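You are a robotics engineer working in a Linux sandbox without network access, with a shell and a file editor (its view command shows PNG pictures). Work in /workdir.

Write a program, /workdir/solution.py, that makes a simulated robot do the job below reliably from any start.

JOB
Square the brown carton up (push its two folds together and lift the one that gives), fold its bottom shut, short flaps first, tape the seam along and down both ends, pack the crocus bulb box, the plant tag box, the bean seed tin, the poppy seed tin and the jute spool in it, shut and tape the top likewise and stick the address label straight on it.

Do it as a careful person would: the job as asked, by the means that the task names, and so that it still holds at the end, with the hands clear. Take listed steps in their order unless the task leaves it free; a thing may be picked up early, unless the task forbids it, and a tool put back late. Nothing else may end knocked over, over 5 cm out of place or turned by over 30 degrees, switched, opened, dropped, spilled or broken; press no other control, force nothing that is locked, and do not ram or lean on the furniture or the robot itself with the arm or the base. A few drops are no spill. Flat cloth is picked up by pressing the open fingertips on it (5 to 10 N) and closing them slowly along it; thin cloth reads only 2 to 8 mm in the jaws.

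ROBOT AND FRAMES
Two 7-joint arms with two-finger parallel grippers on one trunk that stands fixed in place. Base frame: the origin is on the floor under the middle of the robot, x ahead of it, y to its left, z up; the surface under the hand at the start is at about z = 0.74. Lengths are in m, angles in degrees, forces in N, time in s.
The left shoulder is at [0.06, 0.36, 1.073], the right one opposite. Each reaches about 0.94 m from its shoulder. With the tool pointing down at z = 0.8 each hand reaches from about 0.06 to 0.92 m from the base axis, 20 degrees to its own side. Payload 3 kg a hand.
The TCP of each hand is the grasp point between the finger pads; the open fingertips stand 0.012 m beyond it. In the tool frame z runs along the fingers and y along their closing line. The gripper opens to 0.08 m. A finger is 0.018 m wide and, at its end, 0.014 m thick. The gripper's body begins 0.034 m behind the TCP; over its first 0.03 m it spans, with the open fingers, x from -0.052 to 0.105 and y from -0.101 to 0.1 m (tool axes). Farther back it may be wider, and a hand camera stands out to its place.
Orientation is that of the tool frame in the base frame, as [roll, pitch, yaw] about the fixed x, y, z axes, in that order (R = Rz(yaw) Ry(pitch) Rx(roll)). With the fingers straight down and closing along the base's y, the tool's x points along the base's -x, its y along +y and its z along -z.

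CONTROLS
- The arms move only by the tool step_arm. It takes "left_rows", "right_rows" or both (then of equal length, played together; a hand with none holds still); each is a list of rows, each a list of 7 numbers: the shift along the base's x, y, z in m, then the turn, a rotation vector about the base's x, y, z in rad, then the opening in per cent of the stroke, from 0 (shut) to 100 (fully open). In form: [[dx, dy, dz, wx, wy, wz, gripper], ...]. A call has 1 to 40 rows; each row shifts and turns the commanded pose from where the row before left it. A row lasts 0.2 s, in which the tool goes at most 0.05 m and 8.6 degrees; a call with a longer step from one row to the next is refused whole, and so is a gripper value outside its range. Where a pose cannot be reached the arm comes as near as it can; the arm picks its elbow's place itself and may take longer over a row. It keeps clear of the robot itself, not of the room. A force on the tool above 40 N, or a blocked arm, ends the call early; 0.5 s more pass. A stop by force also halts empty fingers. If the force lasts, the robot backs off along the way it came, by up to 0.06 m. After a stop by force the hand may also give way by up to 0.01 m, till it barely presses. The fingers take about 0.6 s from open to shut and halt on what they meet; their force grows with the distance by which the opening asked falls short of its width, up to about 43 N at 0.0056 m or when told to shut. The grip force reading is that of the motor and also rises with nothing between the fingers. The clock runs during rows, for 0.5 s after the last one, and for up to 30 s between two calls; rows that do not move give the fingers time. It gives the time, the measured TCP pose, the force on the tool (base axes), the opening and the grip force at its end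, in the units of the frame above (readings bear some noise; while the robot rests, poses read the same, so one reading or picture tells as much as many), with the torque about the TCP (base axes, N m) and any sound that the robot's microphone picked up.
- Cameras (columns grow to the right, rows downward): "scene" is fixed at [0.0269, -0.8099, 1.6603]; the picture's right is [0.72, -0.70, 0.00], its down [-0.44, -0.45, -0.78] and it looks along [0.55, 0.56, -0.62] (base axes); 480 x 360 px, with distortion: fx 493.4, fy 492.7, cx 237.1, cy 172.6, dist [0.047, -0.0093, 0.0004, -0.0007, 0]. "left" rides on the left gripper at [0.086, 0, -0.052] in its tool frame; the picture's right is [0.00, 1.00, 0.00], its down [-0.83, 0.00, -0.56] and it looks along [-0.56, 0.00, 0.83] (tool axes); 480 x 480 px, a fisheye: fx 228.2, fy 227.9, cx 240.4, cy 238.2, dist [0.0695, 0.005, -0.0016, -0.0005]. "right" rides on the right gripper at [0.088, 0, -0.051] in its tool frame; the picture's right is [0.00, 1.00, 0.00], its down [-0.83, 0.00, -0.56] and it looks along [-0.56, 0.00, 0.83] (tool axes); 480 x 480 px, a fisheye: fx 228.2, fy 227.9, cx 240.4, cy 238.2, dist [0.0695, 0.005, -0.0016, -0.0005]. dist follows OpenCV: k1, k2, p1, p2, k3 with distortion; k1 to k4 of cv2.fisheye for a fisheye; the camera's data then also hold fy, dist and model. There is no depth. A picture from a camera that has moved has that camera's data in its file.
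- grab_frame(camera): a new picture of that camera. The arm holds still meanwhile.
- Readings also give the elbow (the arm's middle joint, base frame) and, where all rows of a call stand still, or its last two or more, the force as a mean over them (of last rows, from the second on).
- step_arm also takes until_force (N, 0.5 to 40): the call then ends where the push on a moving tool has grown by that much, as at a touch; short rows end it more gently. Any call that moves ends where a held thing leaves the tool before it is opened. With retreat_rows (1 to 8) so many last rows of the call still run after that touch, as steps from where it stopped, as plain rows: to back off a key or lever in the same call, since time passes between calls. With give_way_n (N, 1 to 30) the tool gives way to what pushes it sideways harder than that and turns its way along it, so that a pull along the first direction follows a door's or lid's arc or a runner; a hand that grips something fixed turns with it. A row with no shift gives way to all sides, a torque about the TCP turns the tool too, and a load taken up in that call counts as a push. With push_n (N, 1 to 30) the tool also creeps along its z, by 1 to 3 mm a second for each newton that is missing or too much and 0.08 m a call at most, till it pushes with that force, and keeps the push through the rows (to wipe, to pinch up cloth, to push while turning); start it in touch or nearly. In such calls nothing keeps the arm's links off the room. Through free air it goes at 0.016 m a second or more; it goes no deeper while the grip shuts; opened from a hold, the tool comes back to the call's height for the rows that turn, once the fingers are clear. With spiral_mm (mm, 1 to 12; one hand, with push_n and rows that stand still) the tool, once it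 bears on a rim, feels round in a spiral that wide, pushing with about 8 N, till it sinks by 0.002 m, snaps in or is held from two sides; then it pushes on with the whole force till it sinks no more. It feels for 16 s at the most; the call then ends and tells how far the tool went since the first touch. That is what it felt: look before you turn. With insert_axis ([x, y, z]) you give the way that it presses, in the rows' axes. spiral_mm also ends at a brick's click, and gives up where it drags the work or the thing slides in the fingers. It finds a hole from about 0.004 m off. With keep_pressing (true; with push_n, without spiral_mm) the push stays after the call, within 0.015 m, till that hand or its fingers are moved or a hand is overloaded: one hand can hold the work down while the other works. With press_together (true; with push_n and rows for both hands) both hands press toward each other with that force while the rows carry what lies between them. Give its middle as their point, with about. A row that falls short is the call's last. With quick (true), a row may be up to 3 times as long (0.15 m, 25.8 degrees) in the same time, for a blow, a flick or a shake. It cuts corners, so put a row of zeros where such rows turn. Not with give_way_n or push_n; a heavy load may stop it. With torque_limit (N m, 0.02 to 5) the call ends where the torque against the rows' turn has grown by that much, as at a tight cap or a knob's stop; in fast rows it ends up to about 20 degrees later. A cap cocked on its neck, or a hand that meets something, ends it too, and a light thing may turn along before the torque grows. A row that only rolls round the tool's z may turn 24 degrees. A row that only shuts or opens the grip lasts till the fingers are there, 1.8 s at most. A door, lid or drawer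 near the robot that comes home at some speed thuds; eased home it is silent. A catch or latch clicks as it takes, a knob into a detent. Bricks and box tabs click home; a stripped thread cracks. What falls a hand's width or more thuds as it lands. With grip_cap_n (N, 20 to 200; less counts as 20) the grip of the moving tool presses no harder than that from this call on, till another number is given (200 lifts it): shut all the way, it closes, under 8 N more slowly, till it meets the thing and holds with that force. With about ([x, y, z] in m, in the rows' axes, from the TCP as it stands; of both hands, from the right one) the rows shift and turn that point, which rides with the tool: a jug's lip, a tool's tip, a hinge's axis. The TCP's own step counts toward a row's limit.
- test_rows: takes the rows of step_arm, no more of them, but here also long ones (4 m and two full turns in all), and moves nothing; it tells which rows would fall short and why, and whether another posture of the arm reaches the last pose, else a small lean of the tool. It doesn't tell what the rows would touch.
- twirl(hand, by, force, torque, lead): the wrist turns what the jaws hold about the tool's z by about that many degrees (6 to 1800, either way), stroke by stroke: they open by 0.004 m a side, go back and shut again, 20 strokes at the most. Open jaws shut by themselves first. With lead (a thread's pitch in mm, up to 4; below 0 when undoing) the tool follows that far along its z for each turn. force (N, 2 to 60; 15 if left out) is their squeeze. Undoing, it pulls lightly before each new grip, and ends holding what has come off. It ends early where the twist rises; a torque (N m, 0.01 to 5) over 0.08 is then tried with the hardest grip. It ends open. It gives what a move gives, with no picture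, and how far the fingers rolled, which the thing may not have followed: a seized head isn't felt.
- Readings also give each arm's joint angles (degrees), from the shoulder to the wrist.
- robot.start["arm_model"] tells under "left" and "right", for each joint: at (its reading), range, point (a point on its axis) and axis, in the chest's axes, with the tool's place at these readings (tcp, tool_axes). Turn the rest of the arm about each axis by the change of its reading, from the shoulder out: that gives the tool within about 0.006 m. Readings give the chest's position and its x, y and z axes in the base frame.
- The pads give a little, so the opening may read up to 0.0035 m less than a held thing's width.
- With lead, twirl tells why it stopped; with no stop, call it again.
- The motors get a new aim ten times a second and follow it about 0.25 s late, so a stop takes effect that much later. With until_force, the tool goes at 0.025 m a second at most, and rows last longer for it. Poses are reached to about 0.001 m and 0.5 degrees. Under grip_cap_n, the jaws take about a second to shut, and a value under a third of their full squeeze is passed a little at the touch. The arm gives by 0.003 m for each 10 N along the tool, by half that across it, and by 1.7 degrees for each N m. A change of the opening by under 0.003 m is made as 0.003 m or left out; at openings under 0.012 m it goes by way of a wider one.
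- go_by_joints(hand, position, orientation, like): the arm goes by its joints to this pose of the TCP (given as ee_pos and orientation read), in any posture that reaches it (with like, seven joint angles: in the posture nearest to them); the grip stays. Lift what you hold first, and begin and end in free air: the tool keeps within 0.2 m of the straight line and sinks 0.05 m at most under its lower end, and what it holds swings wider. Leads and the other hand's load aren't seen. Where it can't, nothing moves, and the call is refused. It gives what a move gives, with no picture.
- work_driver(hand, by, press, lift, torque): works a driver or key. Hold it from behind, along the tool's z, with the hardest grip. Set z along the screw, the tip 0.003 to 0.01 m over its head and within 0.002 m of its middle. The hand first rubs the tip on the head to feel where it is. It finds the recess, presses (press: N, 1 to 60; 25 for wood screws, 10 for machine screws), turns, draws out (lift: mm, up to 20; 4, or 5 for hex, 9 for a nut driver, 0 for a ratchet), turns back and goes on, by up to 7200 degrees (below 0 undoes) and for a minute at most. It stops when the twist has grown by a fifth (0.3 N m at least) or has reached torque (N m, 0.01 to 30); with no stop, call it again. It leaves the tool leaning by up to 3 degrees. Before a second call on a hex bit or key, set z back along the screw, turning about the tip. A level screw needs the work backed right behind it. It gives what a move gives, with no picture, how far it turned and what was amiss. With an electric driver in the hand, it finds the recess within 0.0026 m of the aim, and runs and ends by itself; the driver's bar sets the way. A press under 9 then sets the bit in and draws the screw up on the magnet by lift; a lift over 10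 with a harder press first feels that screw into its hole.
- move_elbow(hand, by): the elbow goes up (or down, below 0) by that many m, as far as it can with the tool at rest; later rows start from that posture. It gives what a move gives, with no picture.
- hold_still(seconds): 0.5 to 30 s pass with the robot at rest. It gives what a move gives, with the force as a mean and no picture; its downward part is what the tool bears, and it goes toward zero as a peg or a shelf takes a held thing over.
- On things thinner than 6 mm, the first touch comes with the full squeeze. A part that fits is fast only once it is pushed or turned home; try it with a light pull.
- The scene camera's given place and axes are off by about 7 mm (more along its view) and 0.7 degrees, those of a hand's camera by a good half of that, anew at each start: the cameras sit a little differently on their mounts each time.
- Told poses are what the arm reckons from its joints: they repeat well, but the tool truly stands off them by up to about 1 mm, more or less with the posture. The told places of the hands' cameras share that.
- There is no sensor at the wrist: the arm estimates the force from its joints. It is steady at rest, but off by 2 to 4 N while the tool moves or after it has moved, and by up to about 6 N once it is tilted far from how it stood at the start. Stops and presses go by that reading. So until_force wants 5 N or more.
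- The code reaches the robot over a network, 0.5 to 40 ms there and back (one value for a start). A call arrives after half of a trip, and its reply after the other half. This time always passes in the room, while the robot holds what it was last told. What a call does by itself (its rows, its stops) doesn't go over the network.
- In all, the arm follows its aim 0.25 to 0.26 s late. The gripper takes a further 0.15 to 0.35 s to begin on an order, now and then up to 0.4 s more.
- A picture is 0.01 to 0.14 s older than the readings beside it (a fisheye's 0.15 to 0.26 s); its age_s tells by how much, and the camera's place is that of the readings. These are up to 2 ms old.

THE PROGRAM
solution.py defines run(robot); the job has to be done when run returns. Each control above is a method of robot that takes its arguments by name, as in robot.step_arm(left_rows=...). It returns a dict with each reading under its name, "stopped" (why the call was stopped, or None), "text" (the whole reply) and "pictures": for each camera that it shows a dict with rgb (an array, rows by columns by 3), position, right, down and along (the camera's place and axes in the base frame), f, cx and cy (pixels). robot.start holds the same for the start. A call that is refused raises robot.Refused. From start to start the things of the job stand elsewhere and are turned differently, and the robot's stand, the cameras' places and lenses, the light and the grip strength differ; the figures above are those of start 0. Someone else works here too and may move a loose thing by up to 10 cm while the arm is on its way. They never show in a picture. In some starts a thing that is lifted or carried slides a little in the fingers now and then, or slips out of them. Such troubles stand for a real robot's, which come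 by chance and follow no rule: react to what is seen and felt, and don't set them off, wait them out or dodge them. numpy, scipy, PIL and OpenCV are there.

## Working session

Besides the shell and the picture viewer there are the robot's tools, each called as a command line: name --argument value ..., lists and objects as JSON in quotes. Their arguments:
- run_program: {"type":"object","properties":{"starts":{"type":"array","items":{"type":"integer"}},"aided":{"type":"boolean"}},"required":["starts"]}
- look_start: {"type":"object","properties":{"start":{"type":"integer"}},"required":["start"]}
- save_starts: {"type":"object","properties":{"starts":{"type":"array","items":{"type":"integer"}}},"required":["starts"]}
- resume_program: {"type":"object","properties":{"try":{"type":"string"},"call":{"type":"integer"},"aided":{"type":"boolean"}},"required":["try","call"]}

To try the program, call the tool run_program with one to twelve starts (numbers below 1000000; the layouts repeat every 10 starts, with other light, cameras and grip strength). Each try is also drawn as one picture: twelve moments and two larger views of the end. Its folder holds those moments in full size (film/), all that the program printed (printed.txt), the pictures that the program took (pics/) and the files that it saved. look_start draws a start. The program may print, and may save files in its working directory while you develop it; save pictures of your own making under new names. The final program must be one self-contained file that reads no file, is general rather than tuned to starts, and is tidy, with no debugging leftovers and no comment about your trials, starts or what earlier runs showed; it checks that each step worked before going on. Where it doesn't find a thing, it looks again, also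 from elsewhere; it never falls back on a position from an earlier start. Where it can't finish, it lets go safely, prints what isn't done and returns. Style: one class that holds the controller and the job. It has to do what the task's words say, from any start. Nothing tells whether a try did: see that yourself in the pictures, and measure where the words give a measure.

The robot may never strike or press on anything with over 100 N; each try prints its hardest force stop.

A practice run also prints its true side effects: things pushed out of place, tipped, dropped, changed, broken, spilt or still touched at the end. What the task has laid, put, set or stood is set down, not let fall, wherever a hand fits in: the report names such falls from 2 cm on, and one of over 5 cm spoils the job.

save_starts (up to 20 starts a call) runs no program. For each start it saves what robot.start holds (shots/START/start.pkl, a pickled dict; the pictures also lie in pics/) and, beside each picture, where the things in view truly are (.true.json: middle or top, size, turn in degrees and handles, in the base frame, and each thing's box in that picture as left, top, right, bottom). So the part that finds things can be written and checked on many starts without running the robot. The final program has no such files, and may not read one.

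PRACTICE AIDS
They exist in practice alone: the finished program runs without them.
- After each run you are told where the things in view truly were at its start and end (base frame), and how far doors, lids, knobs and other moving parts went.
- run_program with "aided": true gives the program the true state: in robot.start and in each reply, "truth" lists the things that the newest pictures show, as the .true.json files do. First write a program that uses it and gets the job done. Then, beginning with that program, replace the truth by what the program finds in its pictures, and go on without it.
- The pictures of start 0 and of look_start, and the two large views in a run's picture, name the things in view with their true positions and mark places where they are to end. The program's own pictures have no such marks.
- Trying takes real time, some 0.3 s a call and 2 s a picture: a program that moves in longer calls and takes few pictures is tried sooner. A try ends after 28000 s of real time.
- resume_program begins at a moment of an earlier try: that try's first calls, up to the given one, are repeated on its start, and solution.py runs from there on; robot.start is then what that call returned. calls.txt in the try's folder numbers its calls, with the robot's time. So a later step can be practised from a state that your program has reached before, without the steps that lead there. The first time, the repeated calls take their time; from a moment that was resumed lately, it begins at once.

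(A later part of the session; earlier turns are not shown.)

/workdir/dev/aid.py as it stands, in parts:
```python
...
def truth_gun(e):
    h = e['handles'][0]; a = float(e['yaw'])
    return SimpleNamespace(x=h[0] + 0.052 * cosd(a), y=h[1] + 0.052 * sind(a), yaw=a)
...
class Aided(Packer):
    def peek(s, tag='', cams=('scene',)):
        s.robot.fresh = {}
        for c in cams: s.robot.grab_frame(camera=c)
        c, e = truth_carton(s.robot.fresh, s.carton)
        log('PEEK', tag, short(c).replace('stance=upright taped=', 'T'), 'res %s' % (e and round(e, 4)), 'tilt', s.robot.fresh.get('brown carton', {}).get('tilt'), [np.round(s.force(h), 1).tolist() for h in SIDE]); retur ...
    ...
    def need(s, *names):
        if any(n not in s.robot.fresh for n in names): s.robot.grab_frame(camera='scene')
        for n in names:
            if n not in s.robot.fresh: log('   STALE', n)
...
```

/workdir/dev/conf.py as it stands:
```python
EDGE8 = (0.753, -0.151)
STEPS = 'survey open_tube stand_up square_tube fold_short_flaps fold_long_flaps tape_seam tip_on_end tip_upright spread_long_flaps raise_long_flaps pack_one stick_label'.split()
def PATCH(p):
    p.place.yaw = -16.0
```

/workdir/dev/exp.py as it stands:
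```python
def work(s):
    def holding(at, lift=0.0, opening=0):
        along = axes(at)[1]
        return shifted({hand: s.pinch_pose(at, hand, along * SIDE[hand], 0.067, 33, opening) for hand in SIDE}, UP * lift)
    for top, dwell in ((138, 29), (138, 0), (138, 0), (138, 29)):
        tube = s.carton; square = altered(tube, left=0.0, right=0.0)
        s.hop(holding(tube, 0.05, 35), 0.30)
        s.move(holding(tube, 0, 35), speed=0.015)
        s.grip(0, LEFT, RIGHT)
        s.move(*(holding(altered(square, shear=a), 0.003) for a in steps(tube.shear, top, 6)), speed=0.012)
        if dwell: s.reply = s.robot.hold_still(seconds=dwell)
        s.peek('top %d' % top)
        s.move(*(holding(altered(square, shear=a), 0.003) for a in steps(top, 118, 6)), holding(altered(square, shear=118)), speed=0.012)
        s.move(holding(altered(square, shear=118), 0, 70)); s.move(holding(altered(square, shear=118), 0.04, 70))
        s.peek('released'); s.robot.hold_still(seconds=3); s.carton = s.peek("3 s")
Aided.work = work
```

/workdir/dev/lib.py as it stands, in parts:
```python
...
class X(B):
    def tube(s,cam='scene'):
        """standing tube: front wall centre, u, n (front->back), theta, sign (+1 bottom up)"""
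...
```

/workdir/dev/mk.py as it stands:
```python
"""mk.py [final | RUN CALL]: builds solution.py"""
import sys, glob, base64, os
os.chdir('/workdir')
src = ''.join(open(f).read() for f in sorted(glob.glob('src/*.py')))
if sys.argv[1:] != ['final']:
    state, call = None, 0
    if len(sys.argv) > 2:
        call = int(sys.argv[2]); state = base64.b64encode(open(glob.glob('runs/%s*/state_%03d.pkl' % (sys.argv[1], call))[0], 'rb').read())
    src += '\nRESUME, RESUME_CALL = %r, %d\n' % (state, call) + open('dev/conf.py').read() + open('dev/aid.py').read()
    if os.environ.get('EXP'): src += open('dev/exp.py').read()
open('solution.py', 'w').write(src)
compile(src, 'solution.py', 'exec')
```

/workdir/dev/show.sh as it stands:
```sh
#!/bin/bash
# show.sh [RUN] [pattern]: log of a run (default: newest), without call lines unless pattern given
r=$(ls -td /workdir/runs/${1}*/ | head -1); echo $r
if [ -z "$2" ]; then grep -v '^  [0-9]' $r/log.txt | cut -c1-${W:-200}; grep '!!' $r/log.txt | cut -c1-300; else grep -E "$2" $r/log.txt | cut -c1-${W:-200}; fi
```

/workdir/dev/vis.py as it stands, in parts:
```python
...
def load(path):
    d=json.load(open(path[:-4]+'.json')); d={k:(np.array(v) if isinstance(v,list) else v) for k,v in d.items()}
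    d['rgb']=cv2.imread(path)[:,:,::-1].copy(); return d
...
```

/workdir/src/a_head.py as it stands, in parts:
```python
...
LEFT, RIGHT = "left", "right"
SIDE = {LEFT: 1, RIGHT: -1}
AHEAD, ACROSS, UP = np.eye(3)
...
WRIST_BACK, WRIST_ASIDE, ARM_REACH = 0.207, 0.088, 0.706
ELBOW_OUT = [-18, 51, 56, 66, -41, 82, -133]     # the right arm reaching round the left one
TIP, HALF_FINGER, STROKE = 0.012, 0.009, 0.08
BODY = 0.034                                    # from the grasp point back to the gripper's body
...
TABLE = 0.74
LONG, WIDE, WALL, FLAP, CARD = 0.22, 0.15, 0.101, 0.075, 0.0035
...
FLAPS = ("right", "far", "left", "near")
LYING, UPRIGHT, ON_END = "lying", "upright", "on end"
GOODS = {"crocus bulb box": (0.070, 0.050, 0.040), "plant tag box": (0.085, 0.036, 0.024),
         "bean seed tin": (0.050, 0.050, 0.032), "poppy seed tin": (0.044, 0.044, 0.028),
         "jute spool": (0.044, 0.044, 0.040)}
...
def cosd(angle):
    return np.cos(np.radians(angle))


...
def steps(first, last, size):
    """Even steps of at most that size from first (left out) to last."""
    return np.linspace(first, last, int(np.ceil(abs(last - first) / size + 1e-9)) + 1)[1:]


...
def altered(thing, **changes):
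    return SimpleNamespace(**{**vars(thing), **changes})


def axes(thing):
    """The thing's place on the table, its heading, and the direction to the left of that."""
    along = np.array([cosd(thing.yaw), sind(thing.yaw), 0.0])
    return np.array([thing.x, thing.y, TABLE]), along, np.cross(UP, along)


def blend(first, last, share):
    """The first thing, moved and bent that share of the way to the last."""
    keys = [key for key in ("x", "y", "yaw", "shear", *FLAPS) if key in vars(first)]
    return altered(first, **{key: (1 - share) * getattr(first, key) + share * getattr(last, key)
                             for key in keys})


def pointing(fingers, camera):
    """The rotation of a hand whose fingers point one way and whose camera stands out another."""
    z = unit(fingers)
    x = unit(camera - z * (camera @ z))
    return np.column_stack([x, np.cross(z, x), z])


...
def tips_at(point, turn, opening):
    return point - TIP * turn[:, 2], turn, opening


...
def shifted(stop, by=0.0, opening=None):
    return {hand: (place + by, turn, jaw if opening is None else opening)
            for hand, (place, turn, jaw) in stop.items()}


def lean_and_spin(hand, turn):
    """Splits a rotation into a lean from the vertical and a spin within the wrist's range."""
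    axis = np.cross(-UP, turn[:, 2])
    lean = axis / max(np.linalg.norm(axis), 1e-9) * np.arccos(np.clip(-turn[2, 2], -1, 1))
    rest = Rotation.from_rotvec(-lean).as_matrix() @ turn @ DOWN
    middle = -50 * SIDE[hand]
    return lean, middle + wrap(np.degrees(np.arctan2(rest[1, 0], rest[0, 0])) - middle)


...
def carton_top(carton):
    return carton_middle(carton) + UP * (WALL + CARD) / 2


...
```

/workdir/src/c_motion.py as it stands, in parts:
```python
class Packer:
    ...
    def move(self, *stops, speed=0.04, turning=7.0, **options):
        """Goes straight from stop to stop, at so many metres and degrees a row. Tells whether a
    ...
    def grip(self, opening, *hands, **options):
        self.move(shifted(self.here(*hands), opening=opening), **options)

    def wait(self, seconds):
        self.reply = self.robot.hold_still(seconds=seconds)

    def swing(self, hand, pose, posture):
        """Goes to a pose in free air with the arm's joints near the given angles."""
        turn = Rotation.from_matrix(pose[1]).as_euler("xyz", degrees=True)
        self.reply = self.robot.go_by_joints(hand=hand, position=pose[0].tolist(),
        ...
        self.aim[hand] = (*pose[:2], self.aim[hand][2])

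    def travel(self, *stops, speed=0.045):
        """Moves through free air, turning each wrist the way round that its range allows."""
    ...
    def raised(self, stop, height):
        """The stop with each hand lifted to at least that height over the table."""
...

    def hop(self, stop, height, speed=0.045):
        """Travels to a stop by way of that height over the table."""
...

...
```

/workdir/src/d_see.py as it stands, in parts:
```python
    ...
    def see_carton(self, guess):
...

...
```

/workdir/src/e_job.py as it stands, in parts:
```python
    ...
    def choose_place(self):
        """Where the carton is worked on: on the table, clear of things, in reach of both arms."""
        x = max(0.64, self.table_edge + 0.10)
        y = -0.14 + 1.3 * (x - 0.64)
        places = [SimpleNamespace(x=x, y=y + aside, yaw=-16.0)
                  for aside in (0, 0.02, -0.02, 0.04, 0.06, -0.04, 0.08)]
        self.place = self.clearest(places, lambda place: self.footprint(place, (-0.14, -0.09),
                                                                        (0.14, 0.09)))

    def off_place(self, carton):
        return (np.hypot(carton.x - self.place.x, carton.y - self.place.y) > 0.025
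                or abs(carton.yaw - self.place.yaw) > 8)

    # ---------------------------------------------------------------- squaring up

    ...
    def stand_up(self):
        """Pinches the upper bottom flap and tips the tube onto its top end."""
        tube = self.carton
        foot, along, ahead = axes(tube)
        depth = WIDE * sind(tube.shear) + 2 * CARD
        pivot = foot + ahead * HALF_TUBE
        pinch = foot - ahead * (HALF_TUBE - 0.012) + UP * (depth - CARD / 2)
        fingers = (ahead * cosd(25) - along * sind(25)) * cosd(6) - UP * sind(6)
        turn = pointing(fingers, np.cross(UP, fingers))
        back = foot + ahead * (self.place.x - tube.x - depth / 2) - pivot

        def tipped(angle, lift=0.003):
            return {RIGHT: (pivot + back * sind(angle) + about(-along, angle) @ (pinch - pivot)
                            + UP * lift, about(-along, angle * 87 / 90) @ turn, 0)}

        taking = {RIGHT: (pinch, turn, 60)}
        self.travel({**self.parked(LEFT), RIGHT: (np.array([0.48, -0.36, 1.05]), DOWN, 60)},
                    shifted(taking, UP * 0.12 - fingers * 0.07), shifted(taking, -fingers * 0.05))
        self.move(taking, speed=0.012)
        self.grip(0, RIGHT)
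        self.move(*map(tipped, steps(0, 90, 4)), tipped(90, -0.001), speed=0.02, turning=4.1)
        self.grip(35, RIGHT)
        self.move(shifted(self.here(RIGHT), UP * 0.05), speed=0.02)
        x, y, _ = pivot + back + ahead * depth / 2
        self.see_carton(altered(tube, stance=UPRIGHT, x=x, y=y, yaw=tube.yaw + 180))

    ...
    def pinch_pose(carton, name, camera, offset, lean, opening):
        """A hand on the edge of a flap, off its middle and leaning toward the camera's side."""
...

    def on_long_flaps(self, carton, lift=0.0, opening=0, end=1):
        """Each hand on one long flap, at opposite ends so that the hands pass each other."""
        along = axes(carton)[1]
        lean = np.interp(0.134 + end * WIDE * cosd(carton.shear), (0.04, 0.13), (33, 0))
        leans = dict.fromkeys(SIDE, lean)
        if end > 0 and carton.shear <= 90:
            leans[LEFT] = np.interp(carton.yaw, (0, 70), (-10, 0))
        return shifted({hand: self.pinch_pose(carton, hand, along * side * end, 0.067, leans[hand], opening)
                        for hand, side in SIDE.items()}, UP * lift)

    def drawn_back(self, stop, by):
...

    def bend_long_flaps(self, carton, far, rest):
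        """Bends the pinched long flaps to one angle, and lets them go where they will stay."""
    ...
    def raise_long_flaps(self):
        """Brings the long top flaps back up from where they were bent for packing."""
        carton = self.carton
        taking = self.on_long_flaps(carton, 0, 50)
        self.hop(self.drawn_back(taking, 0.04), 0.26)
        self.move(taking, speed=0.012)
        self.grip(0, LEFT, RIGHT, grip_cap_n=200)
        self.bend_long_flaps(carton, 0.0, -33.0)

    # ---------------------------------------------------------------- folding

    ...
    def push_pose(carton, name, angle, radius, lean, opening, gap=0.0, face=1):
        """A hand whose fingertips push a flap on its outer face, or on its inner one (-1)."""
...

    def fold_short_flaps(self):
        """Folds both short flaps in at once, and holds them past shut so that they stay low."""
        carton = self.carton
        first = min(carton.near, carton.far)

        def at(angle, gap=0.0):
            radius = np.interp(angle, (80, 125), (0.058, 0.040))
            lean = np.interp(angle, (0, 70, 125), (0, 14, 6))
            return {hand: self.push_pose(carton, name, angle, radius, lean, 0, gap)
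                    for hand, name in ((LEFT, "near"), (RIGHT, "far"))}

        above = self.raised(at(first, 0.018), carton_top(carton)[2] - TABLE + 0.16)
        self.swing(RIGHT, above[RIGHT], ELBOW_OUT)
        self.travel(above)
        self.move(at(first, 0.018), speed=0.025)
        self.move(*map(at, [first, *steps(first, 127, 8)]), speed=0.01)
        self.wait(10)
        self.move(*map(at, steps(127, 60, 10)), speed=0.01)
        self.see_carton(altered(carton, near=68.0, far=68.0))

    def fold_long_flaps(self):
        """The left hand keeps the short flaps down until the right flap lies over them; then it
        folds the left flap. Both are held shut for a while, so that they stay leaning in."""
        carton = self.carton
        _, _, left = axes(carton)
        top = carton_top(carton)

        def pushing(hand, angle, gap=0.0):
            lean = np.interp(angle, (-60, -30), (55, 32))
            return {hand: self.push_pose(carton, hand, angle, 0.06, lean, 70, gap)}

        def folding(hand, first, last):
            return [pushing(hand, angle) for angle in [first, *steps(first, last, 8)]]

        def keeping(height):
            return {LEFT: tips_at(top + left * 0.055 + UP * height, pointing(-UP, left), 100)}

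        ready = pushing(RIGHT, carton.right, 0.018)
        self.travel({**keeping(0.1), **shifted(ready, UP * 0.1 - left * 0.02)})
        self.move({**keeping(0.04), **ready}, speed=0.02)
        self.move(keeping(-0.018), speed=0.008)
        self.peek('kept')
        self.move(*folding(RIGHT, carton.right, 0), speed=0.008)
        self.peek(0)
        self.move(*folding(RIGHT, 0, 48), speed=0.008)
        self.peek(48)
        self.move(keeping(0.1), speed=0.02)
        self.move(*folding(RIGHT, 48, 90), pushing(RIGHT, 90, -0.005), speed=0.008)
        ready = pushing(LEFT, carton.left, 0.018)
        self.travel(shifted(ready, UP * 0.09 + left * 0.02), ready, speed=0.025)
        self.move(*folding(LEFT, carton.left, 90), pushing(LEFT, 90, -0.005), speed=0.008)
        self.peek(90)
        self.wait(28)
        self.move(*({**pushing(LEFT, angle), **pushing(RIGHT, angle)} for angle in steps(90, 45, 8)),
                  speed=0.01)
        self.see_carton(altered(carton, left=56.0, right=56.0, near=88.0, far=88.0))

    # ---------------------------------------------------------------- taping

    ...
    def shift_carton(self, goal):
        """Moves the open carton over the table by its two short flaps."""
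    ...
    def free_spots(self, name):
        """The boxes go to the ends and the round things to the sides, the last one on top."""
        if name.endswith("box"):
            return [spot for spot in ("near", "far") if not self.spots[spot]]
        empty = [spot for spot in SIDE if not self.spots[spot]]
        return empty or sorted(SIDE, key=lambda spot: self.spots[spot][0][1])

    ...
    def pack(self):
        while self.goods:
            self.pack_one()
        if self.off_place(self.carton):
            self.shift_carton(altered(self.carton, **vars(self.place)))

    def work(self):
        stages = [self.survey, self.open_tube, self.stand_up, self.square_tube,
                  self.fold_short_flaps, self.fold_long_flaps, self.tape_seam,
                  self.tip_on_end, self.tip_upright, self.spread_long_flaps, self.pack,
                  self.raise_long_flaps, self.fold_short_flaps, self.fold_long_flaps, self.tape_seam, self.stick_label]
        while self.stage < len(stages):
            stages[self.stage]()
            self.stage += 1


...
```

View /workdir/runs/054_start6/film.png

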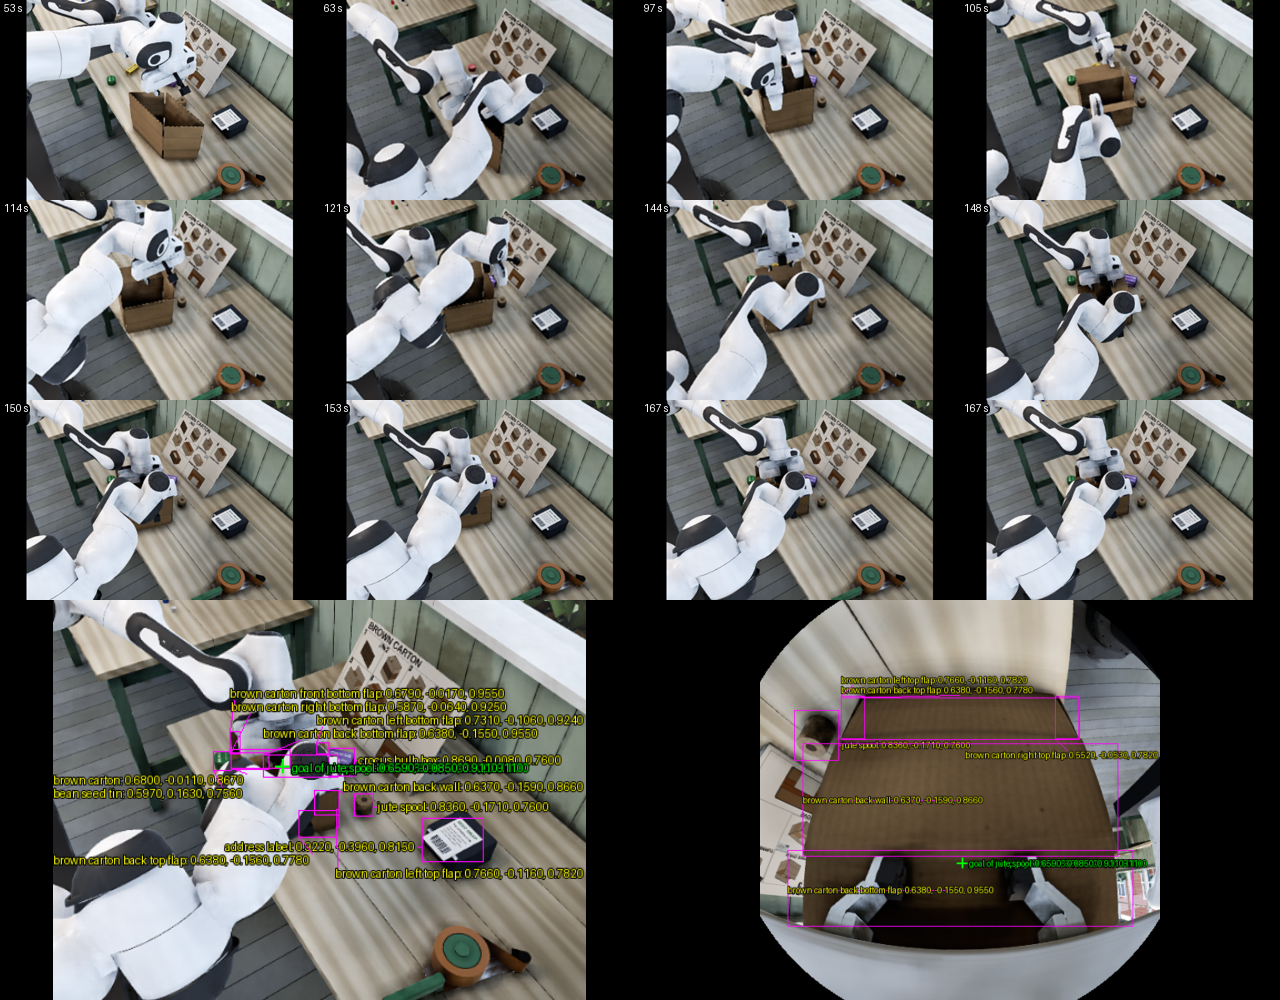

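```bash
cd /workdir
python3 - <<'E'
p='src/e_job.py'; s=open(p).read()
s=s.replace('''            return {LEFT: tips_at(top + left * 0.055 + UP * height, pointing(-UP, left), 100)}
''','''            return {LEFT: (top + left * 0.047 + UP * (height - BODY), pointing(-UP, left), 0)}
''')
s=s.replace('''        self.travel({**keeping(0.1), **shifted(ready, UP * 0.1 - left * 0.02)})
        self.move({**keeping(0.04), **ready}, speed=0.02)
        self.move(keeping(-0.018), speed=0.008)
        self.peek('kept')
''','''        self.travel({**keeping(0.13), **shifted(ready, UP * 0.1 - left * 0.02)})
        self.move({**keeping(0.05), **ready}, speed=0.02)
        self.move(keeping(0.005), speed=0.008)
        self.peek('kept +5')
        self.move(keeping(-0.004), speed=0.003)
        self.peek('kept -4')
        self.move(keeping(-0.008), speed=0.003)
        self.peek('kept -8')
        self.move(keeping(-0.011), speed=0.003)
        self.peek('kept -11', ('scene', 'right'))
''')
s=s.replace("        self.move(keeping(0.1), speed=0.02)\n","        self.move(keeping(0.13), speed=0.02)\n        self.peek('free')\n")
s=s.replace("pushing(RIGHT, 90, -0.005)","pushing(RIGHT, 90, -0.007)")
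open(p,'w').write(s)
E
python3 dev/mk.py 054 49
```

```text
(no output)
```

resume_program --try "054_start6" --call 49 --aided true

```text
start 6: the program ran to its end; ended at 214 s after 35 calls; force stops 0; side effects: seed carton back bottom is still touched; seed carton front bottom is still touched; picture: runs/055_start6/film.png
truly, at the start (base frame, m): brown carton middle [0.626, -0.173, 0.742], turned -84.0 degrees; crocus bulb box middle [0.869, -0.008, 0.76], turned -49.0 degrees; brown carton inside top [0.582, -0.178, 0.818], turned -84.0 degrees; plant tag box middle [0.745, 0.189, 0.752], turned 18.0 degrees; bean seed tin middle [0.597, 0.163, 0.756], turned 68.0 degrees; poppy seed tin middle [0.841, 0.138, 0.754], turned 164.0 degrees; jute spool middle [0.836, -0.171, 0.76], turned 46.0 degrees; address label middle [0.922, -0.396, 0.815], turned -90.0 degrees; brown carton back bottom flap middle [0.554, -0.332, 0.751], turned to 0.0 degrees (shut 90.0, open 0.0); brown carton front bottom flap middle [0.538, -0.183, 0.742], turned to 0.0 degrees (shut 90.0, open 0.0); brown carton left bottom flap middle [0.538, -0.147, 0.748], turned to 0.0 degrees (shut 90.0, open 0.0); brown carton back wall middle [0.642, -0.322, 0.751], turned to 178.0 degrees (shut 90.0, open 0.0); brown carton left top flap middle [0.707, -0.129, 0.748], turned to 0.0 degrees (shut 90.0, open 0.0); brown carton left wall middle [0.622, -0.138, 0.748], turned to 2.0 degrees (shut 90.0, open 0.0); brown carton right wall middle [0.646, -0.357, 0.744], turned to 2.0 degrees (shut 90.0, open 0.0); brown carton front top flap middle [0.714, -0.163, 0.742], turned to 0.0 degrees (shut 90.0, open 0.0)
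truly, at the end (base frame, m): brown carton middle [0.661, -0.076, 0.866], turned 164.0 degrees; crocus bulb box middle [0.869, -0.008, 0.76], turned -49.0 degrees; brown carton inside top [0.64, -0.15, 0.911], turned 164.0 degrees; plant tag box middle [0.745, 0.189, 0.752], turned 18.0 degrees; bean seed tin middle [0.597, 0.163, 0.756], turned 68.0 degrees; poppy seed tin middle [0.841, 0.138, 0.754], turned 164.0 degrees; jute spool middle [0.836, -0.171, 0.76], turned 46.0 degrees; address label middle [0.922, -0.396, 0.815], turned -90.0 degrees; brown carton right bottom flap middle [0.569, -0.13, 0.913], turned to 90.0 degrees (shut 90.0, open 0.0); brown carton right wall middle [0.532, -0.119, 0.866], turned to 89.6 degrees (shut 90.0, open 0.0); brown carton back bottom flap middle [0.629, -0.187, 0.917], turned to 90.3 degrees (shut 90.0, open 0.0); brown carton front bottom flap middle [0.651, -0.113, 0.917], turned to 90.3 degrees (shut 90.0, open 0.0); brown carton back wall middle [0.618, -0.224, 0.866], turned to 90.4 degrees (shut 90.0, open 0.0); brown carton right top flap middle [0.532, -0.119, 0.782], turned to 0.0 degrees (shut 90.0, open 0.0); brown carton left bottom flap middle [0.711, -0.17, 0.913], turned to 90.0 degrees (shut 90.0, open 0.0); brown carton back top flap middle [0.618, -0.224, 0.778], turned to -0.5 degrees (shut 90.0, open 0.0)
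truly, parts that move: brown carton back bottom flap turns from 90 (shut) to 0 (open) degrees: 0 at the start, -38.1 to 90.3 on the way, 90.3 at the end; brown carton front bottom flap turns from 90 (shut) to 0 (open) degrees: 0 at the start, -52.8 to 90.3 on the way, 90.3 at the end; brown carton left bottom flap turns from 90 (shut) to 0 (open) degrees: 0 at the start, 0 to 122.2 on the way, 90 at the end; brown carton back wall turns from 90 (shut) to 0 (open) degrees: 178 at the start, 89.4 to 178 on the way, 90.4 at the end; brown carton left top flap turns from 90 (shut) to 0 (open) degrees: 0 at the start, 0 to 0 on the way, 0 at the end; brown carton left wall turns from 90 (shut) to 0 (open) degrees: 2 at the start, 2 to 90.6 on the way, 89.6 at the end; brown carton right wall turns from 90 (shut) to 0 (open) degrees: 2 at the start, 2 to 90.6 on the way, 89.6 at the end; brown carton front top flap turns from 90 (shut) to 0 (open) degrees: 0 at the start, -13.2 to 0.6 on the way, -0.4 at the end
```

```bash
cd /workdir; dev/show.sh
```

```text
/workdir/runs/055_start6/
STEP fold_long_flaps call 49
PEEK kept +5 x=0.6377 y=-0.1567 yaw=-16.1 shear=89.5 TFalse right=-33.9 far=80.0 left=-50.4 near=80.1 res 0.0019 tilt 90 [[-0.2, 3.6, 7.2], [0.1, 1.5, 0.8]]
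PEEK kept -4 x=0.6368 y=-0.1592 yaw=-15.9 shear=89.4 TFalse right=-33.9 far=82.2 left=-52.2 near=82.8 res 0.0019 tilt 90 [[-1.5, 3.9, 14.0], [0.1, 1.6, 0.8]]
PEEK kept -8 x=0.6368 y=-0.1597 yaw=-16.1 shear=89.4 TFalse right=-33.9 far=82.9 left=-52.5 near=83.7 res 0.0019 tilt 90 [[-2.5, 2.6, 18.3], [0.1, 1.6, 0.7]]
PEEK kept -11 x=0.6368 y=-0.1602 yaw=-15.9 shear=89.4 TFalse right=-33.9 far=83.4 left=-52.8 near=84.4 res 0.0019 tilt 90 [[-3.4, 2.3, 21.3], [0.0, 1.6, 0.8]]
PEEK 0 x=0.6369 y=-0.1602 yaw=-16.0 shear=89.4 TFalse right=14.6 far=83.6 left=-52.4 near=84.5 res 0.0027 tilt 89 [[-3.6, 3.0, 22.0], [-1.0, -1.1, 1.1]]
PEEK 48 x=0.6377 y=-0.1581 yaw=-16.0 shear=89.5 TFalse right=55.6 far=87.1 left=-50.7 near=87.7 res 0.0075 tilt 87 [[-2.2, 7.2, 21.9], [-2.2, -4.0, 3.5]]
PEEK free x=0.6390 y=-0.1522 yaw=-15.9 shear=89.4 TFalse right=52.8 far=86.8 left=-33.2 near=87.5 res 0.0016 tilt 90 [[-0.1, -1.2, 0.4], [0.3, 1.7, 4.6]]
PEEK 90 x=0.6401 y=-0.1490 yaw=-16.0 shear=89.5 TFalse right=90.3 far=90.0 left=90.3 near=90.0 res 0.0012 tilt 90 [[-1.1, 0.7, 11.5], [-3.2, -0.1, 18.7]]
SEE x=0.6397 y=-0.1496 yaw=-15.8 shear=89.5 stance=upright taped=False right=52.9 far=87.5 left=52.8 near=87.5 res 0.0014  off -2.0 -7.7 0.2
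STEP tape_seam call 75
PEEK held x=0.6398 y=-0.1499 yaw=-15.9 shear=89.6 TFalse right=90.3 far=90.0 left=90.3 near=90.0 res 0.0012 tilt 90 [[-0.4, 0.5, 14.6], [-0.2, 1.4, 0.4]]
   STALE green tape gun
EXC   File "solution.py", line 668, in take_gun
    self.see_gun()
    ~~~~~~~~~~~~^^
  File "solution.py", line 383, in see_gun
    self.gun = self.find_gun(self.look(RIGHT))
               ~~~~~~~~~~~~~^^^^^^^^^^^^^^^^^^
  File "solution.py", line 1090, in find_gun
    s.need('green tape gun'); g = truth_gun(s.robot.T['green tape gun']); log('SEE gun', short(g), 'was', short(s.gun)); s.keep('gun', views, guess=s.gun, gun=g); return g
                                            ~~~~~~~~~^^^^^^^^^^^^^^^^^^
KeyError: 'green tape gun'

END 84
```

```bash
cd /workdir; dev/show.sh 055 '^  [0-9]' | head -12; python3 dev/vis.py 055 2 1.6 '3:5'; ls runs/055_start6/pics/*.png
```

```text
/workdir/runs/055_start6/
  50 fold_long_flaps:635 t144 l [655,-97,1014] F[-2,0,2] w0.0 j[19,44,29,66,-19,74,-60] | r [597,-297,1060] F[1,2,0] w55.9 j[-90,53,98,130,-27,47,-52] 
  51 fold_long_flaps:636 t147 l [655,-97,934] F[-1,0,0] w0.0 j[18,48,29,72,-22,65,-58] | r [602,-278,960] F[0,2,1] w55.9 j[-81,53,83,133,-33,34,-53] 
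  52 fold_long_flaps:637 t149 l [657,-97,894] F[0,4,7] w0.0 j[18,51,28,72,-23,61,-58] 
  54 fold_long_flaps:639 t150 l [657,-98,890] F[-2,4,14] w0.0 j[19,52,28,72,-24,60,-58] 
  56 fold_long_flaps:641 t151 l [657,-99,889] F[-2,3,18] w0.0 j[19,52,28,73,-24,60,-58] 
  58 fold_long_flaps:643 t152 l [657,-100,888] F[-3,2,21] w0.0 j[19,52,27,73,-24,60,-57] 
  61 fold_long_flaps:645 t154 r [615,-232,987] F[-1,-1,1] w55.9 j[-74,48,84,129,-31,36,-48] 
  63 fold_long_flaps:647 t157 r [630,-184,970] F[-2,-4,4] w55.9 j[-63,47,78,126,-32,32,-44] 
  65 fold_long_flaps:649 t159 l [655,-98,1014] F[0,-1,0] w0.0 j[18,45,30,66,-20,74,-60] 
  67 fold_long_flaps:651 t162 r [636,-164,933] F[-4,2,18] w55.9 j[-56,48,71,124,-34,27,-42] 
  68 fold_long_flaps:653 t164 l [681,-8,961] F[-1,2,1] w55.9 j[-10,45,44,89,8,51,-88] 
/workdir/runs/055_start6 ['081_scene', '083_scene']
runs/055_start6/pics/072_right.png
runs/055_start6/pics/077_scene.png
runs/055_start6/pics/079_scene.png
runs/055_start6/pics/081_scene.png
runs/055_start6/pics/083_scene.png
runs/055_start6/pics/084_right.png
runs/055_start6/pics/086_scene.png
runs/055_start6/pics/088_scene.png
runs/055_start6/pics/090_scene.png
runs/055_start6/pics/095_scene.png
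runs/055_start6/pics/100_left.png
runs/055_start6/pics/101_right.png
runs/055_start6/pics/105_scene.png
runs/055_start6/pics/107_right.png
runs/055_start6/pics/108_scene.png
runs/055_start6/pics/109_scene.png
runs/055_start6/pics/110_left.png
runs/055_start6/pics/111_right.png
```

View /workdir/v/m.png

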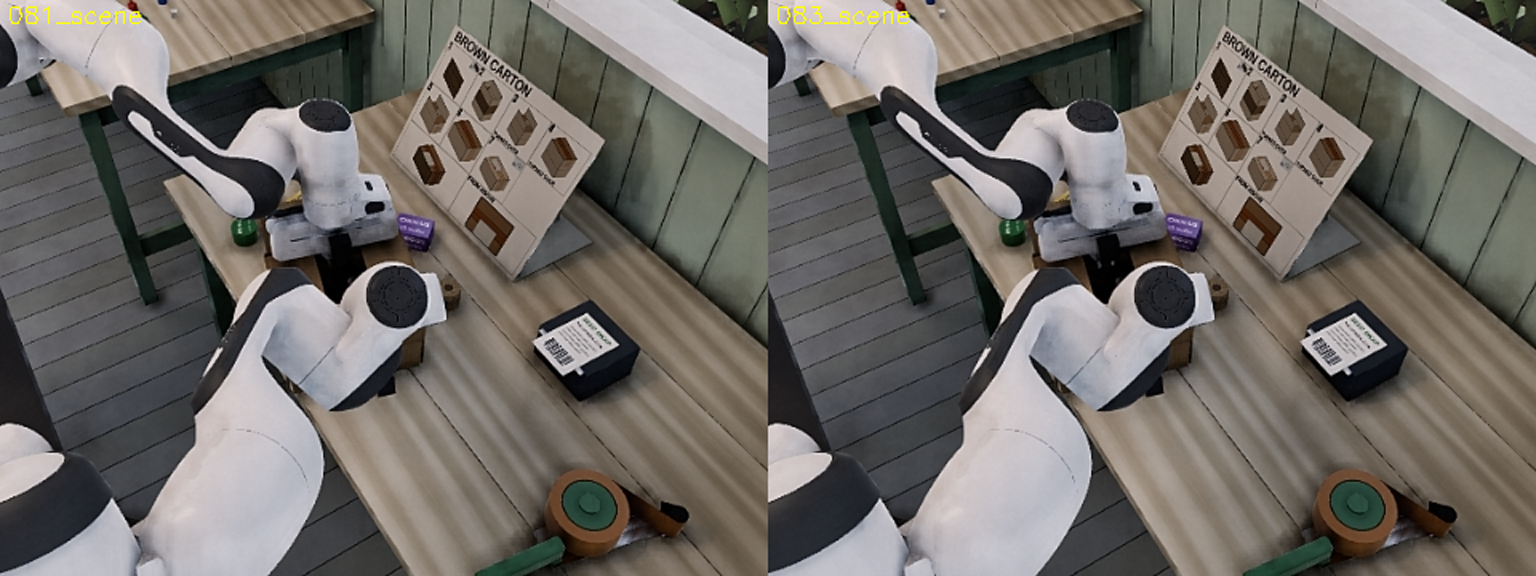

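```bash
cd /workdir
cp src/e_job.py dev/e_job_holder.txt
python3 - <<'E'
p='src/e_job.py'; s=open(p).read()
a=s.index('    def fold_short_flaps(self):'); b=s.index('    # ---------------------------------------------------------------- taping')
new='''    def fold_short_flaps(self):
        """Folds both short flaps in at once, and holds them far past shut so that they stay down."""
        carton = self.carton
        first = min(carton.near, carton.far)

        def at(angle, gap=0.0):
            radius = np.interp(angle, (80, 125, 155), (0.058, 0.040, 0.034))
            lean = np.interp(angle, (0, 70, 125), (0, 14, 4))
            return {hand: self.push_pose(carton, name, angle, radius, lean, 0, gap)
                    for hand, name in ((LEFT, "near"), (RIGHT, "far"))}

        above = self.raised(at(first, 0.018), carton_top(carton)[2] - TABLE + 0.16)
        self.swing(RIGHT, above[RIGHT], ELBOW_OUT)
        self.travel(above)
        self.move(at(first, 0.018), speed=0.025)
        self.move(*map(at, [first, *steps(first, 140, 8)]), speed=0.01)
        self.peek(140)
        self.move(*map(at, steps(140, 150, 5)), speed=0.004)
        self.peek(150)
        self.move(*map(at, steps(150, 158, 5)), speed=0.004)
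        self.peek(158)
        self.wait(15)
        self.move(*map(at, steps(158, 80, 10)), speed=0.01)
        self.see_carton(altered(carton, near=88.0, far=88.0, left=-40.0, right=-40.0))

    def fold_long_flaps(self):
        """Folds both long flaps over the short ones, and holds them shut until they lean in."""
        carton = self.carton
        first = min(carton.left, carton.right)

        def at(angle, gap=0.0):
            return {hand: self.push_pose(carton, hand, angle, 0.058, 35, 80, gap) for hand in SIDE}

        self.hop(at(first, 0.02), carton_top(carton)[2] - TABLE + 0.12)
        self.move(*map(at, [first, *steps(first, 30, 8)]), speed=0.009); self.peek(30)
        self.move(*map(at, steps(30, 90, 8)), at(90, -0.003), speed=0.009); self.peek(90)
        self.wait(12)
        self.move(*map(at, steps(90, 45, 8)), speed=0.01)
        self.see_carton(altered(carton, left=53.0, right=53.0, near=89.0, far=89.0))

'''
s=s[:a]+new+s[b:]
s=s.replace("self.bend_long_flaps(carton, 0.0, -33.0)","self.bend_long_flaps(carton, 8.0, 0.0)")
s=s.replace('"""Brings the long top flaps back up from where they were bent for packing."""','"""Brings the long flaps back upright. Pushed from so low, they would lift the carton."""')
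s=s.replace('''                  self.fold_short_flaps, self.fold_long_flaps, self.tape_seam,
                  self.tip''','''                  self.fold_short_flaps, self.raise_long_flaps, self.fold_long_flaps, self.tape_seam,
                  self.tip''').replace("self.raise_long_flaps, self.fold_short_flaps, self.fold_long","self.fold_short_flaps, self.raise_long_flaps, self.fold_long")
open(p,'w').write(s)
p='dev/aid.py'; s=open(p).read()
s=s.replace("""s.need('green tape gun'); g = truth_gun(s.robot.T['green tape gun']);""","""s.need('green tape gun'); g = truth_gun(s.robot.T['green tape gun']) if 'green tape gun' in s.robot.fresh else s.gun;""")
open(p,'w').write(s)
E
sed -n '/def work/,$p' src/e_job.py; python3 dev/mk.py 053 40
```

```text
    def work(self):
        stages = [self.survey, self.open_tube, self.stand_up, self.square_tube,
                  self.fold_short_flaps, self.raise_long_flaps, self.fold_long_flaps, self.tape_seam,
                  self.tip_on_end, self.tip_upright, self.spread_long_flaps, self.pack,
                  self.fold_short_flaps, self.raise_long_flaps, self.fold_long_flaps, self.tape_seam, self.stick_label]
        while self.stage < len(stages):
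            stages[self.stage]()
            self.stage += 1


def run(robot):
    Packer(robot).work()
```

resume_program --try "053_start6" --call 40 --aided true

```text
start 6: the program ran to its end; ended at 146 s after 14 calls; force stops 0; side effects: seed carton left bottom is still touched; seed carton right bottom is still touched; seed carton back bottom is still touched; seed carton front bottom is still touched; picture: runs/056_start6/film.png
truly, at the start (base frame, m): brown carton middle [0.626, -0.173, 0.742], turned -84.0 degrees; crocus bulb box middle [0.869, -0.008, 0.76], turned -49.0 degrees; brown carton inside top [0.582, -0.178, 0.818], turned -84.0 degrees; plant tag box middle [0.745, 0.189, 0.752], turned 18.0 degrees; bean seed tin middle [0.597, 0.163, 0.756], turned 68.0 degrees; poppy seed tin middle [0.841, 0.138, 0.754], turned 164.0 degrees; jute spool middle [0.836, -0.171, 0.76], turned 46.0 degrees; address label middle [0.922, -0.396, 0.815], turned -90.0 degrees; brown carton back bottom flap middle [0.554, -0.332, 0.751], turned to 0.0 degrees (shut 90.0, open 0.0); brown carton front bottom flap middle [0.538, -0.183, 0.742], turned to 0.0 degrees (shut 90.0, open 0.0); brown carton left bottom flap middle [0.538, -0.147, 0.748], turned to 0.0 degrees (shut 90.0, open 0.0); brown carton back wall middle [0.642, -0.322, 0.751], turned to 178.0 degrees (shut 90.0, open 0.0); brown carton left top flap middle [0.707, -0.129, 0.748], turned to 0.0 degrees (shut 90.0, open 0.0); brown carton left wall middle [0.622, -0.138, 0.748], turned to 2.0 degrees (shut 90.0, open 0.0); brown carton right wall middle [0.646, -0.357, 0.744], turned to 2.0 degrees (shut 90.0, open 0.0); brown carton front top flap middle [0.714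, -0.163, 0.742], turned to 0.0 degrees (shut 90.0, open 0.0)
truly, at the end (base frame, m): brown carton middle [0.663, -0.067, 0.866], turned 164.0 degrees; crocus bulb box middle [0.869, -0.008, 0.76], turned -49.0 degrees; brown carton inside top [0.643, -0.141, 0.911], turned 164.0 degrees; plant tag box middle [0.745, 0.189, 0.752], turned 18.0 degrees; bean seed tin middle [0.597, 0.163, 0.756], turned 68.0 degrees; poppy seed tin middle [0.841, 0.138, 0.754], turned 164.0 degrees; jute spool middle [0.836, -0.171, 0.76], turned 46.0 degrees; address label middle [0.922, -0.396, 0.815], turned -90.0 degrees; brown carton left bottom flap middle [0.72, -0.163, 0.891], turned to 125.7 degrees (shut 90.0, open 0.0); brown carton right bottom flap middle [0.562, -0.118, 0.887], turned to 132.6 degrees (shut 90.0, open 0.0); brown carton right wall middle [0.535, -0.111, 0.866], turned to 89.9 degrees (shut 90.0, open 0.0); brown carton left wall middle [0.75, -0.172, 0.866], turned to 89.9 degrees (shut 90.0, open 0.0); brown carton back wall middle [0.622, -0.215, 0.866], turned to 90.1 degrees (shut 90.0, open 0.0); brown carton right top flap middle [0.535, -0.11, 0.782], turned to 0.0 degrees (shut 90.0, open 0.0); brown carton left top flap middle [0.75, -0.172, 0.782], turned to 0.0 degrees (shut 90.0, open 0.0); brown carton back bottom flap middle [0.615, -0.239, 0.946], turned to -41.6 degrees (shut 90.0, open 0.0)
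truly, parts that move: brown carton back bottom flap turns from 90 (shut) to 0 (open) degrees: 0 at the start, -46.1 to 0 on the way, -41.6 at the end; brown carton front bottom flap turns from 90 (shut) to 0 (open) degrees: 0 at the start, -39.6 to 0 on the way, -39.6 at the end; brown carton left bottom flap turns from 90 (shut) to 0 (open) degrees: 0 at the start, 0 to 148.6 on the way, 125.7 at the end; brown carton back wall turns from 90 (shut) to 0 (open) degrees: 178 at the start, 89.4 to 178 on the way, 90.1 at the end; brown carton left top flap turns from 90 (shut) to 0 (open) degrees: 0 at the start, 0 to 0 on the way, 0 at the end; brown carton left wall turns from 90 (shut) to 0 (open) degrees: 2 at the start, 2 to 90.6 on the way, 89.9 at the end; brown carton right wall turns from 90 (shut) to 0 (open) degrees: 2 at the start, 2 to 90.6 on the way, 89.9 at the end; brown carton front top flap turns from 90 (shut) to 0 (open) degrees: 0 at the start, 0 to 0.6 on the way, 0.6 at the end
```

```bash
cd /workdir; dev/show.sh
```

```text
/workdir/runs/056_start6/
STEP fold_short_flaps call 40
PEEK 140 x=0.6415 y=-0.1403 yaw=-15.8 shear=90.3 TFalse right=-41.6 far=133.7 left=-33.4 near=132.6 res 0.002 tilt 90 [[1.8, -2.1, 6.1], [-4.7, 2.1, 7.2]]
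PEEK 150 x=0.6417 y=-0.1402 yaw=-15.8 shear=90.3 TFalse right=-44.2 far=141.5 left=-33.4 near=140.0 res 0.0011 tilt 90 [[3.2, -2.6, 8.0], [-6.6, 2.4, 9.1]]
PEEK 158 x=0.6416 y=-0.1401 yaw=-15.8 shear=90.2 TFalse right=-45.8 far=148.1 left=-33.4 near=146.8 res 0.0019 tilt 90 [[5.9, -2.2, 7.0], [-8.7, 2.9, 10.4]]
EXC   File "solution.py", line 1080, in g
    try: return f(s, *a, **k)
                ~^^^^^^^^^^^^
  File "solution.py", line 619, in fold_short_flaps
    self.move(*map(at, steps(158, 80, 10)), speed=0.01)
    ~~~~~~~~~^^^^^^^^^^^^^^^^^^^^^^^^^^^^^^^^^^^^^^^^^^
  File "solution.py", line 305, in move
    raise RuntimeError(f"a move ended early ({stopped or 'out of reach'})")
RuntimeError: a move ended early (out of reach)

END 54
  44 fold_short_flaps:612 t126 l [565,-119,906] F[2,-2,6] w0.0 j[29,35,18,96,-18,46,40] | r [718,-163,905] F[-5,2,7] w0.0 j[-35,80,86,85,-76,88,-116] !! ['the left wrist leant on something, up to 20 N']
  51 fold_short_flaps:619 t145 l [566,-120,906] F[-1,-1,2] w0.0 j[29,35,18,96,-18,46,39] | r [714,-162,907] F[0,1,3] w0.0 j[-36,79,86,86,-75,88,-115] !! ['left hand out of reach, approached as far as the arm can: row 3 (row 3: the arm would meet the other arm; short by 0.003 m and 0.0 degrees)']
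```

```bash
cd /workdir
python3 - <<'E'
p='src/e_job.py'; s=open(p).read()
a=s.index('    def on_long_flaps(self'); b=s.index('    # ---------------------------------------------------------------- folding')
new='''    def on_long_flaps(self, carton, lift=0.0, opening=0):
        """Each hand on one long flap, at opposite ends so that the hands pass each other."""
        along = axes(carton)[1]
        lean = np.interp(0.16 - WIDE * cosd(carton.shear), (0.04, 0.13), (33, 0))
        return shifted({hand: self.pinch_pose(carton, hand, -along * side, 0.08, lean, opening)
                        for hand, side in SIDE.items()}, UP * lift)

    def guide(self, *phases):
        """Pinches both long flaps, and takes the carton through these phases. Each gives what is
        to change, and for how many seconds that is held."""
        carton = self.carton
        taking = self.on_long_flaps(carton, 0, 45)
        self.hop(drawn_back(taking, 0.045), carton_top(carton)[2] - TABLE + 0.15)
        self.move(taking, speed=0.015)
        self.grip(0, LEFT, RIGHT, grip_cap_n=200)
        for changes, seconds in phases:
            goal = altered(carton, **changes)
            lift = 0.0 if "left" in changes else 0.003
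            count = max(abs(getattr(goal, key) - getattr(carton, key)) for key in changes) / 5
            self.move(*(self.on_long_flaps(blend(carton, goal, share), lift)
                        for share in [0, *steps(0, 1, 1 / max(count, 1))]), speed=0.013, turning=5)
            if seconds:
                self.wait(seconds)
            carton = goal
        self.move(self.on_long_flaps(carton), speed=0.005)
        self.grip(40, LEFT, RIGHT)
        self.move(drawn_back(self.aim, 0.045), speed=0.02)
        self.see_carton(carton)

    def square_tube(self):
        """Shears the walls until they stay square, turns the tube into its place, and bends the
        long flaps outward so that the short ones can be reached."""
        self.guide(({"left": 0.0, "right": 0.0}, 0), ({"shear": 134.0}, 25), ({"shear": 90.0}, 0),
                   ({**vars(self.place), "yaw": FOLDING_YAW}, 0),
                   ({"left": -62.0, "right": -62.0}, 5), ({"left": -34.0, "right": -34.0}, 0))

    def raise_long_flaps(self):
        """Brings the long flaps upright: pushed from so low, they would lift the carton."""
        self.guide(({"left": 9.0, "right": 9.0}, 10), ({"left": 0.0, "right": 0.0}, 0),
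                   (vars(self.place), 0))

'''
s=s[:a]+new+s[b:]
s=s.replace("x=x, y=y, yaw=tube.yaw + 180))","x=x, y=y))")
s=s.replace('''        above = self.raised(at(first, 0.018), carton_top(carton)[2] - TABLE + 0.16)
        self.swing(RIGHT, above[RIGHT], ELBOW_OUT)
        self.travel(above)
''','''        self.travel(self.raised(at(first, 0.018), carton_top(carton)[2] - TABLE + 0.16))
''')
s=s.replace('''        if self.off_place(self.carton):
            self.shift_carton(altered(self.carton, **vars(self.place)))
''','''        self.shift_carton(altered(self.carton, **{**vars(self.place), "yaw": FOLDING_YAW}))
''')
s=s.replace("yaw=-16.0)","yaw=TAPING_YAW)")
a=s.index('    def off_place(self'); b=s.index('    # ---------------------------------------------------------------- squaring up')
s=s[:a]+s[b:]
s=s.replace('''        """The boxes go to the ends and the round things to the sides, the last one on top."""
        if name.endswith("box"):
            return [spot for spot in ("near", "far") if not self.spots[spot]]
''','''        """The two lowest goods go to the ends, where the short flaps dip in when they are
        folded. The others go to the sides, the last one on top."""
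        if GOODS[name][2] < 0.03:
            return [spot for spot in ("near", "far") if not self.spots[spot]]
''')
open(p,'w').write(s)
p='src/a_head.py'; s=open(p).read()
s=s.replace('''def lean_and_spin(''','''def drawn_back(stop, by):
    return {hand: (place - turn[:, 2] * by, turn, jaw) for hand, (place, turn, jaw) in stop.items()}


def lean_and_spin(''')
s=s.replace('''ELBOW_OUT = [-18, 51, 56, 66, -41, 82, -133]     # the right arm reaching round the left one
''','')
s=s.replace('''LYING, UPRIGHT''','''FOLDING_YAW, TAPING_YAW = -38.0, -16.0          # headings at which the arms keep clear of each other
LYING, UPRIGHT''',1)
open(p,'w').write(s)
p='dev/conf.py'; s=open(p).read()
s=s[:s.index('def PATCH')]+'def PATCH(p):\n    pass\n'
open(p,'w').write(s)
E
sed -n '/^def truth_carton/,/^def truth_good/p' dev/aid.py | head -5; python3 dev/mk.py
```

```text
def truth_carton(F, guess):
    wall = dict(right='back', left='front', far='right' if guess.taped else 'left', near='left' if guess.taped else 'right')
    if guess.stance == LYING: wall = dict(right='front', left='back', far='right', near='left')
    end = 'top' if guess.taped else 'bottom'
    c = altered(guess)
```

```bash
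cd /workdir; python3 - <<'E'
p='dev/aid.py'; s=open(p).read()
s=s.replace('''    wall = dict(right='back', left='front', far='right' if guess.taped else 'left', near='left' if guess.taped else 'right')
    if guess.stance == LYING: wall = dict(right='front', left='back', far='right', near='left')
''','''    wall = dict(right='front', left='back', far='left' if guess.taped else 'right', near='right' if guess.taped else 'left')
''')
open(p,'w').write(s)
E
python3 dev/mk.py
```

```text
(no output)
```

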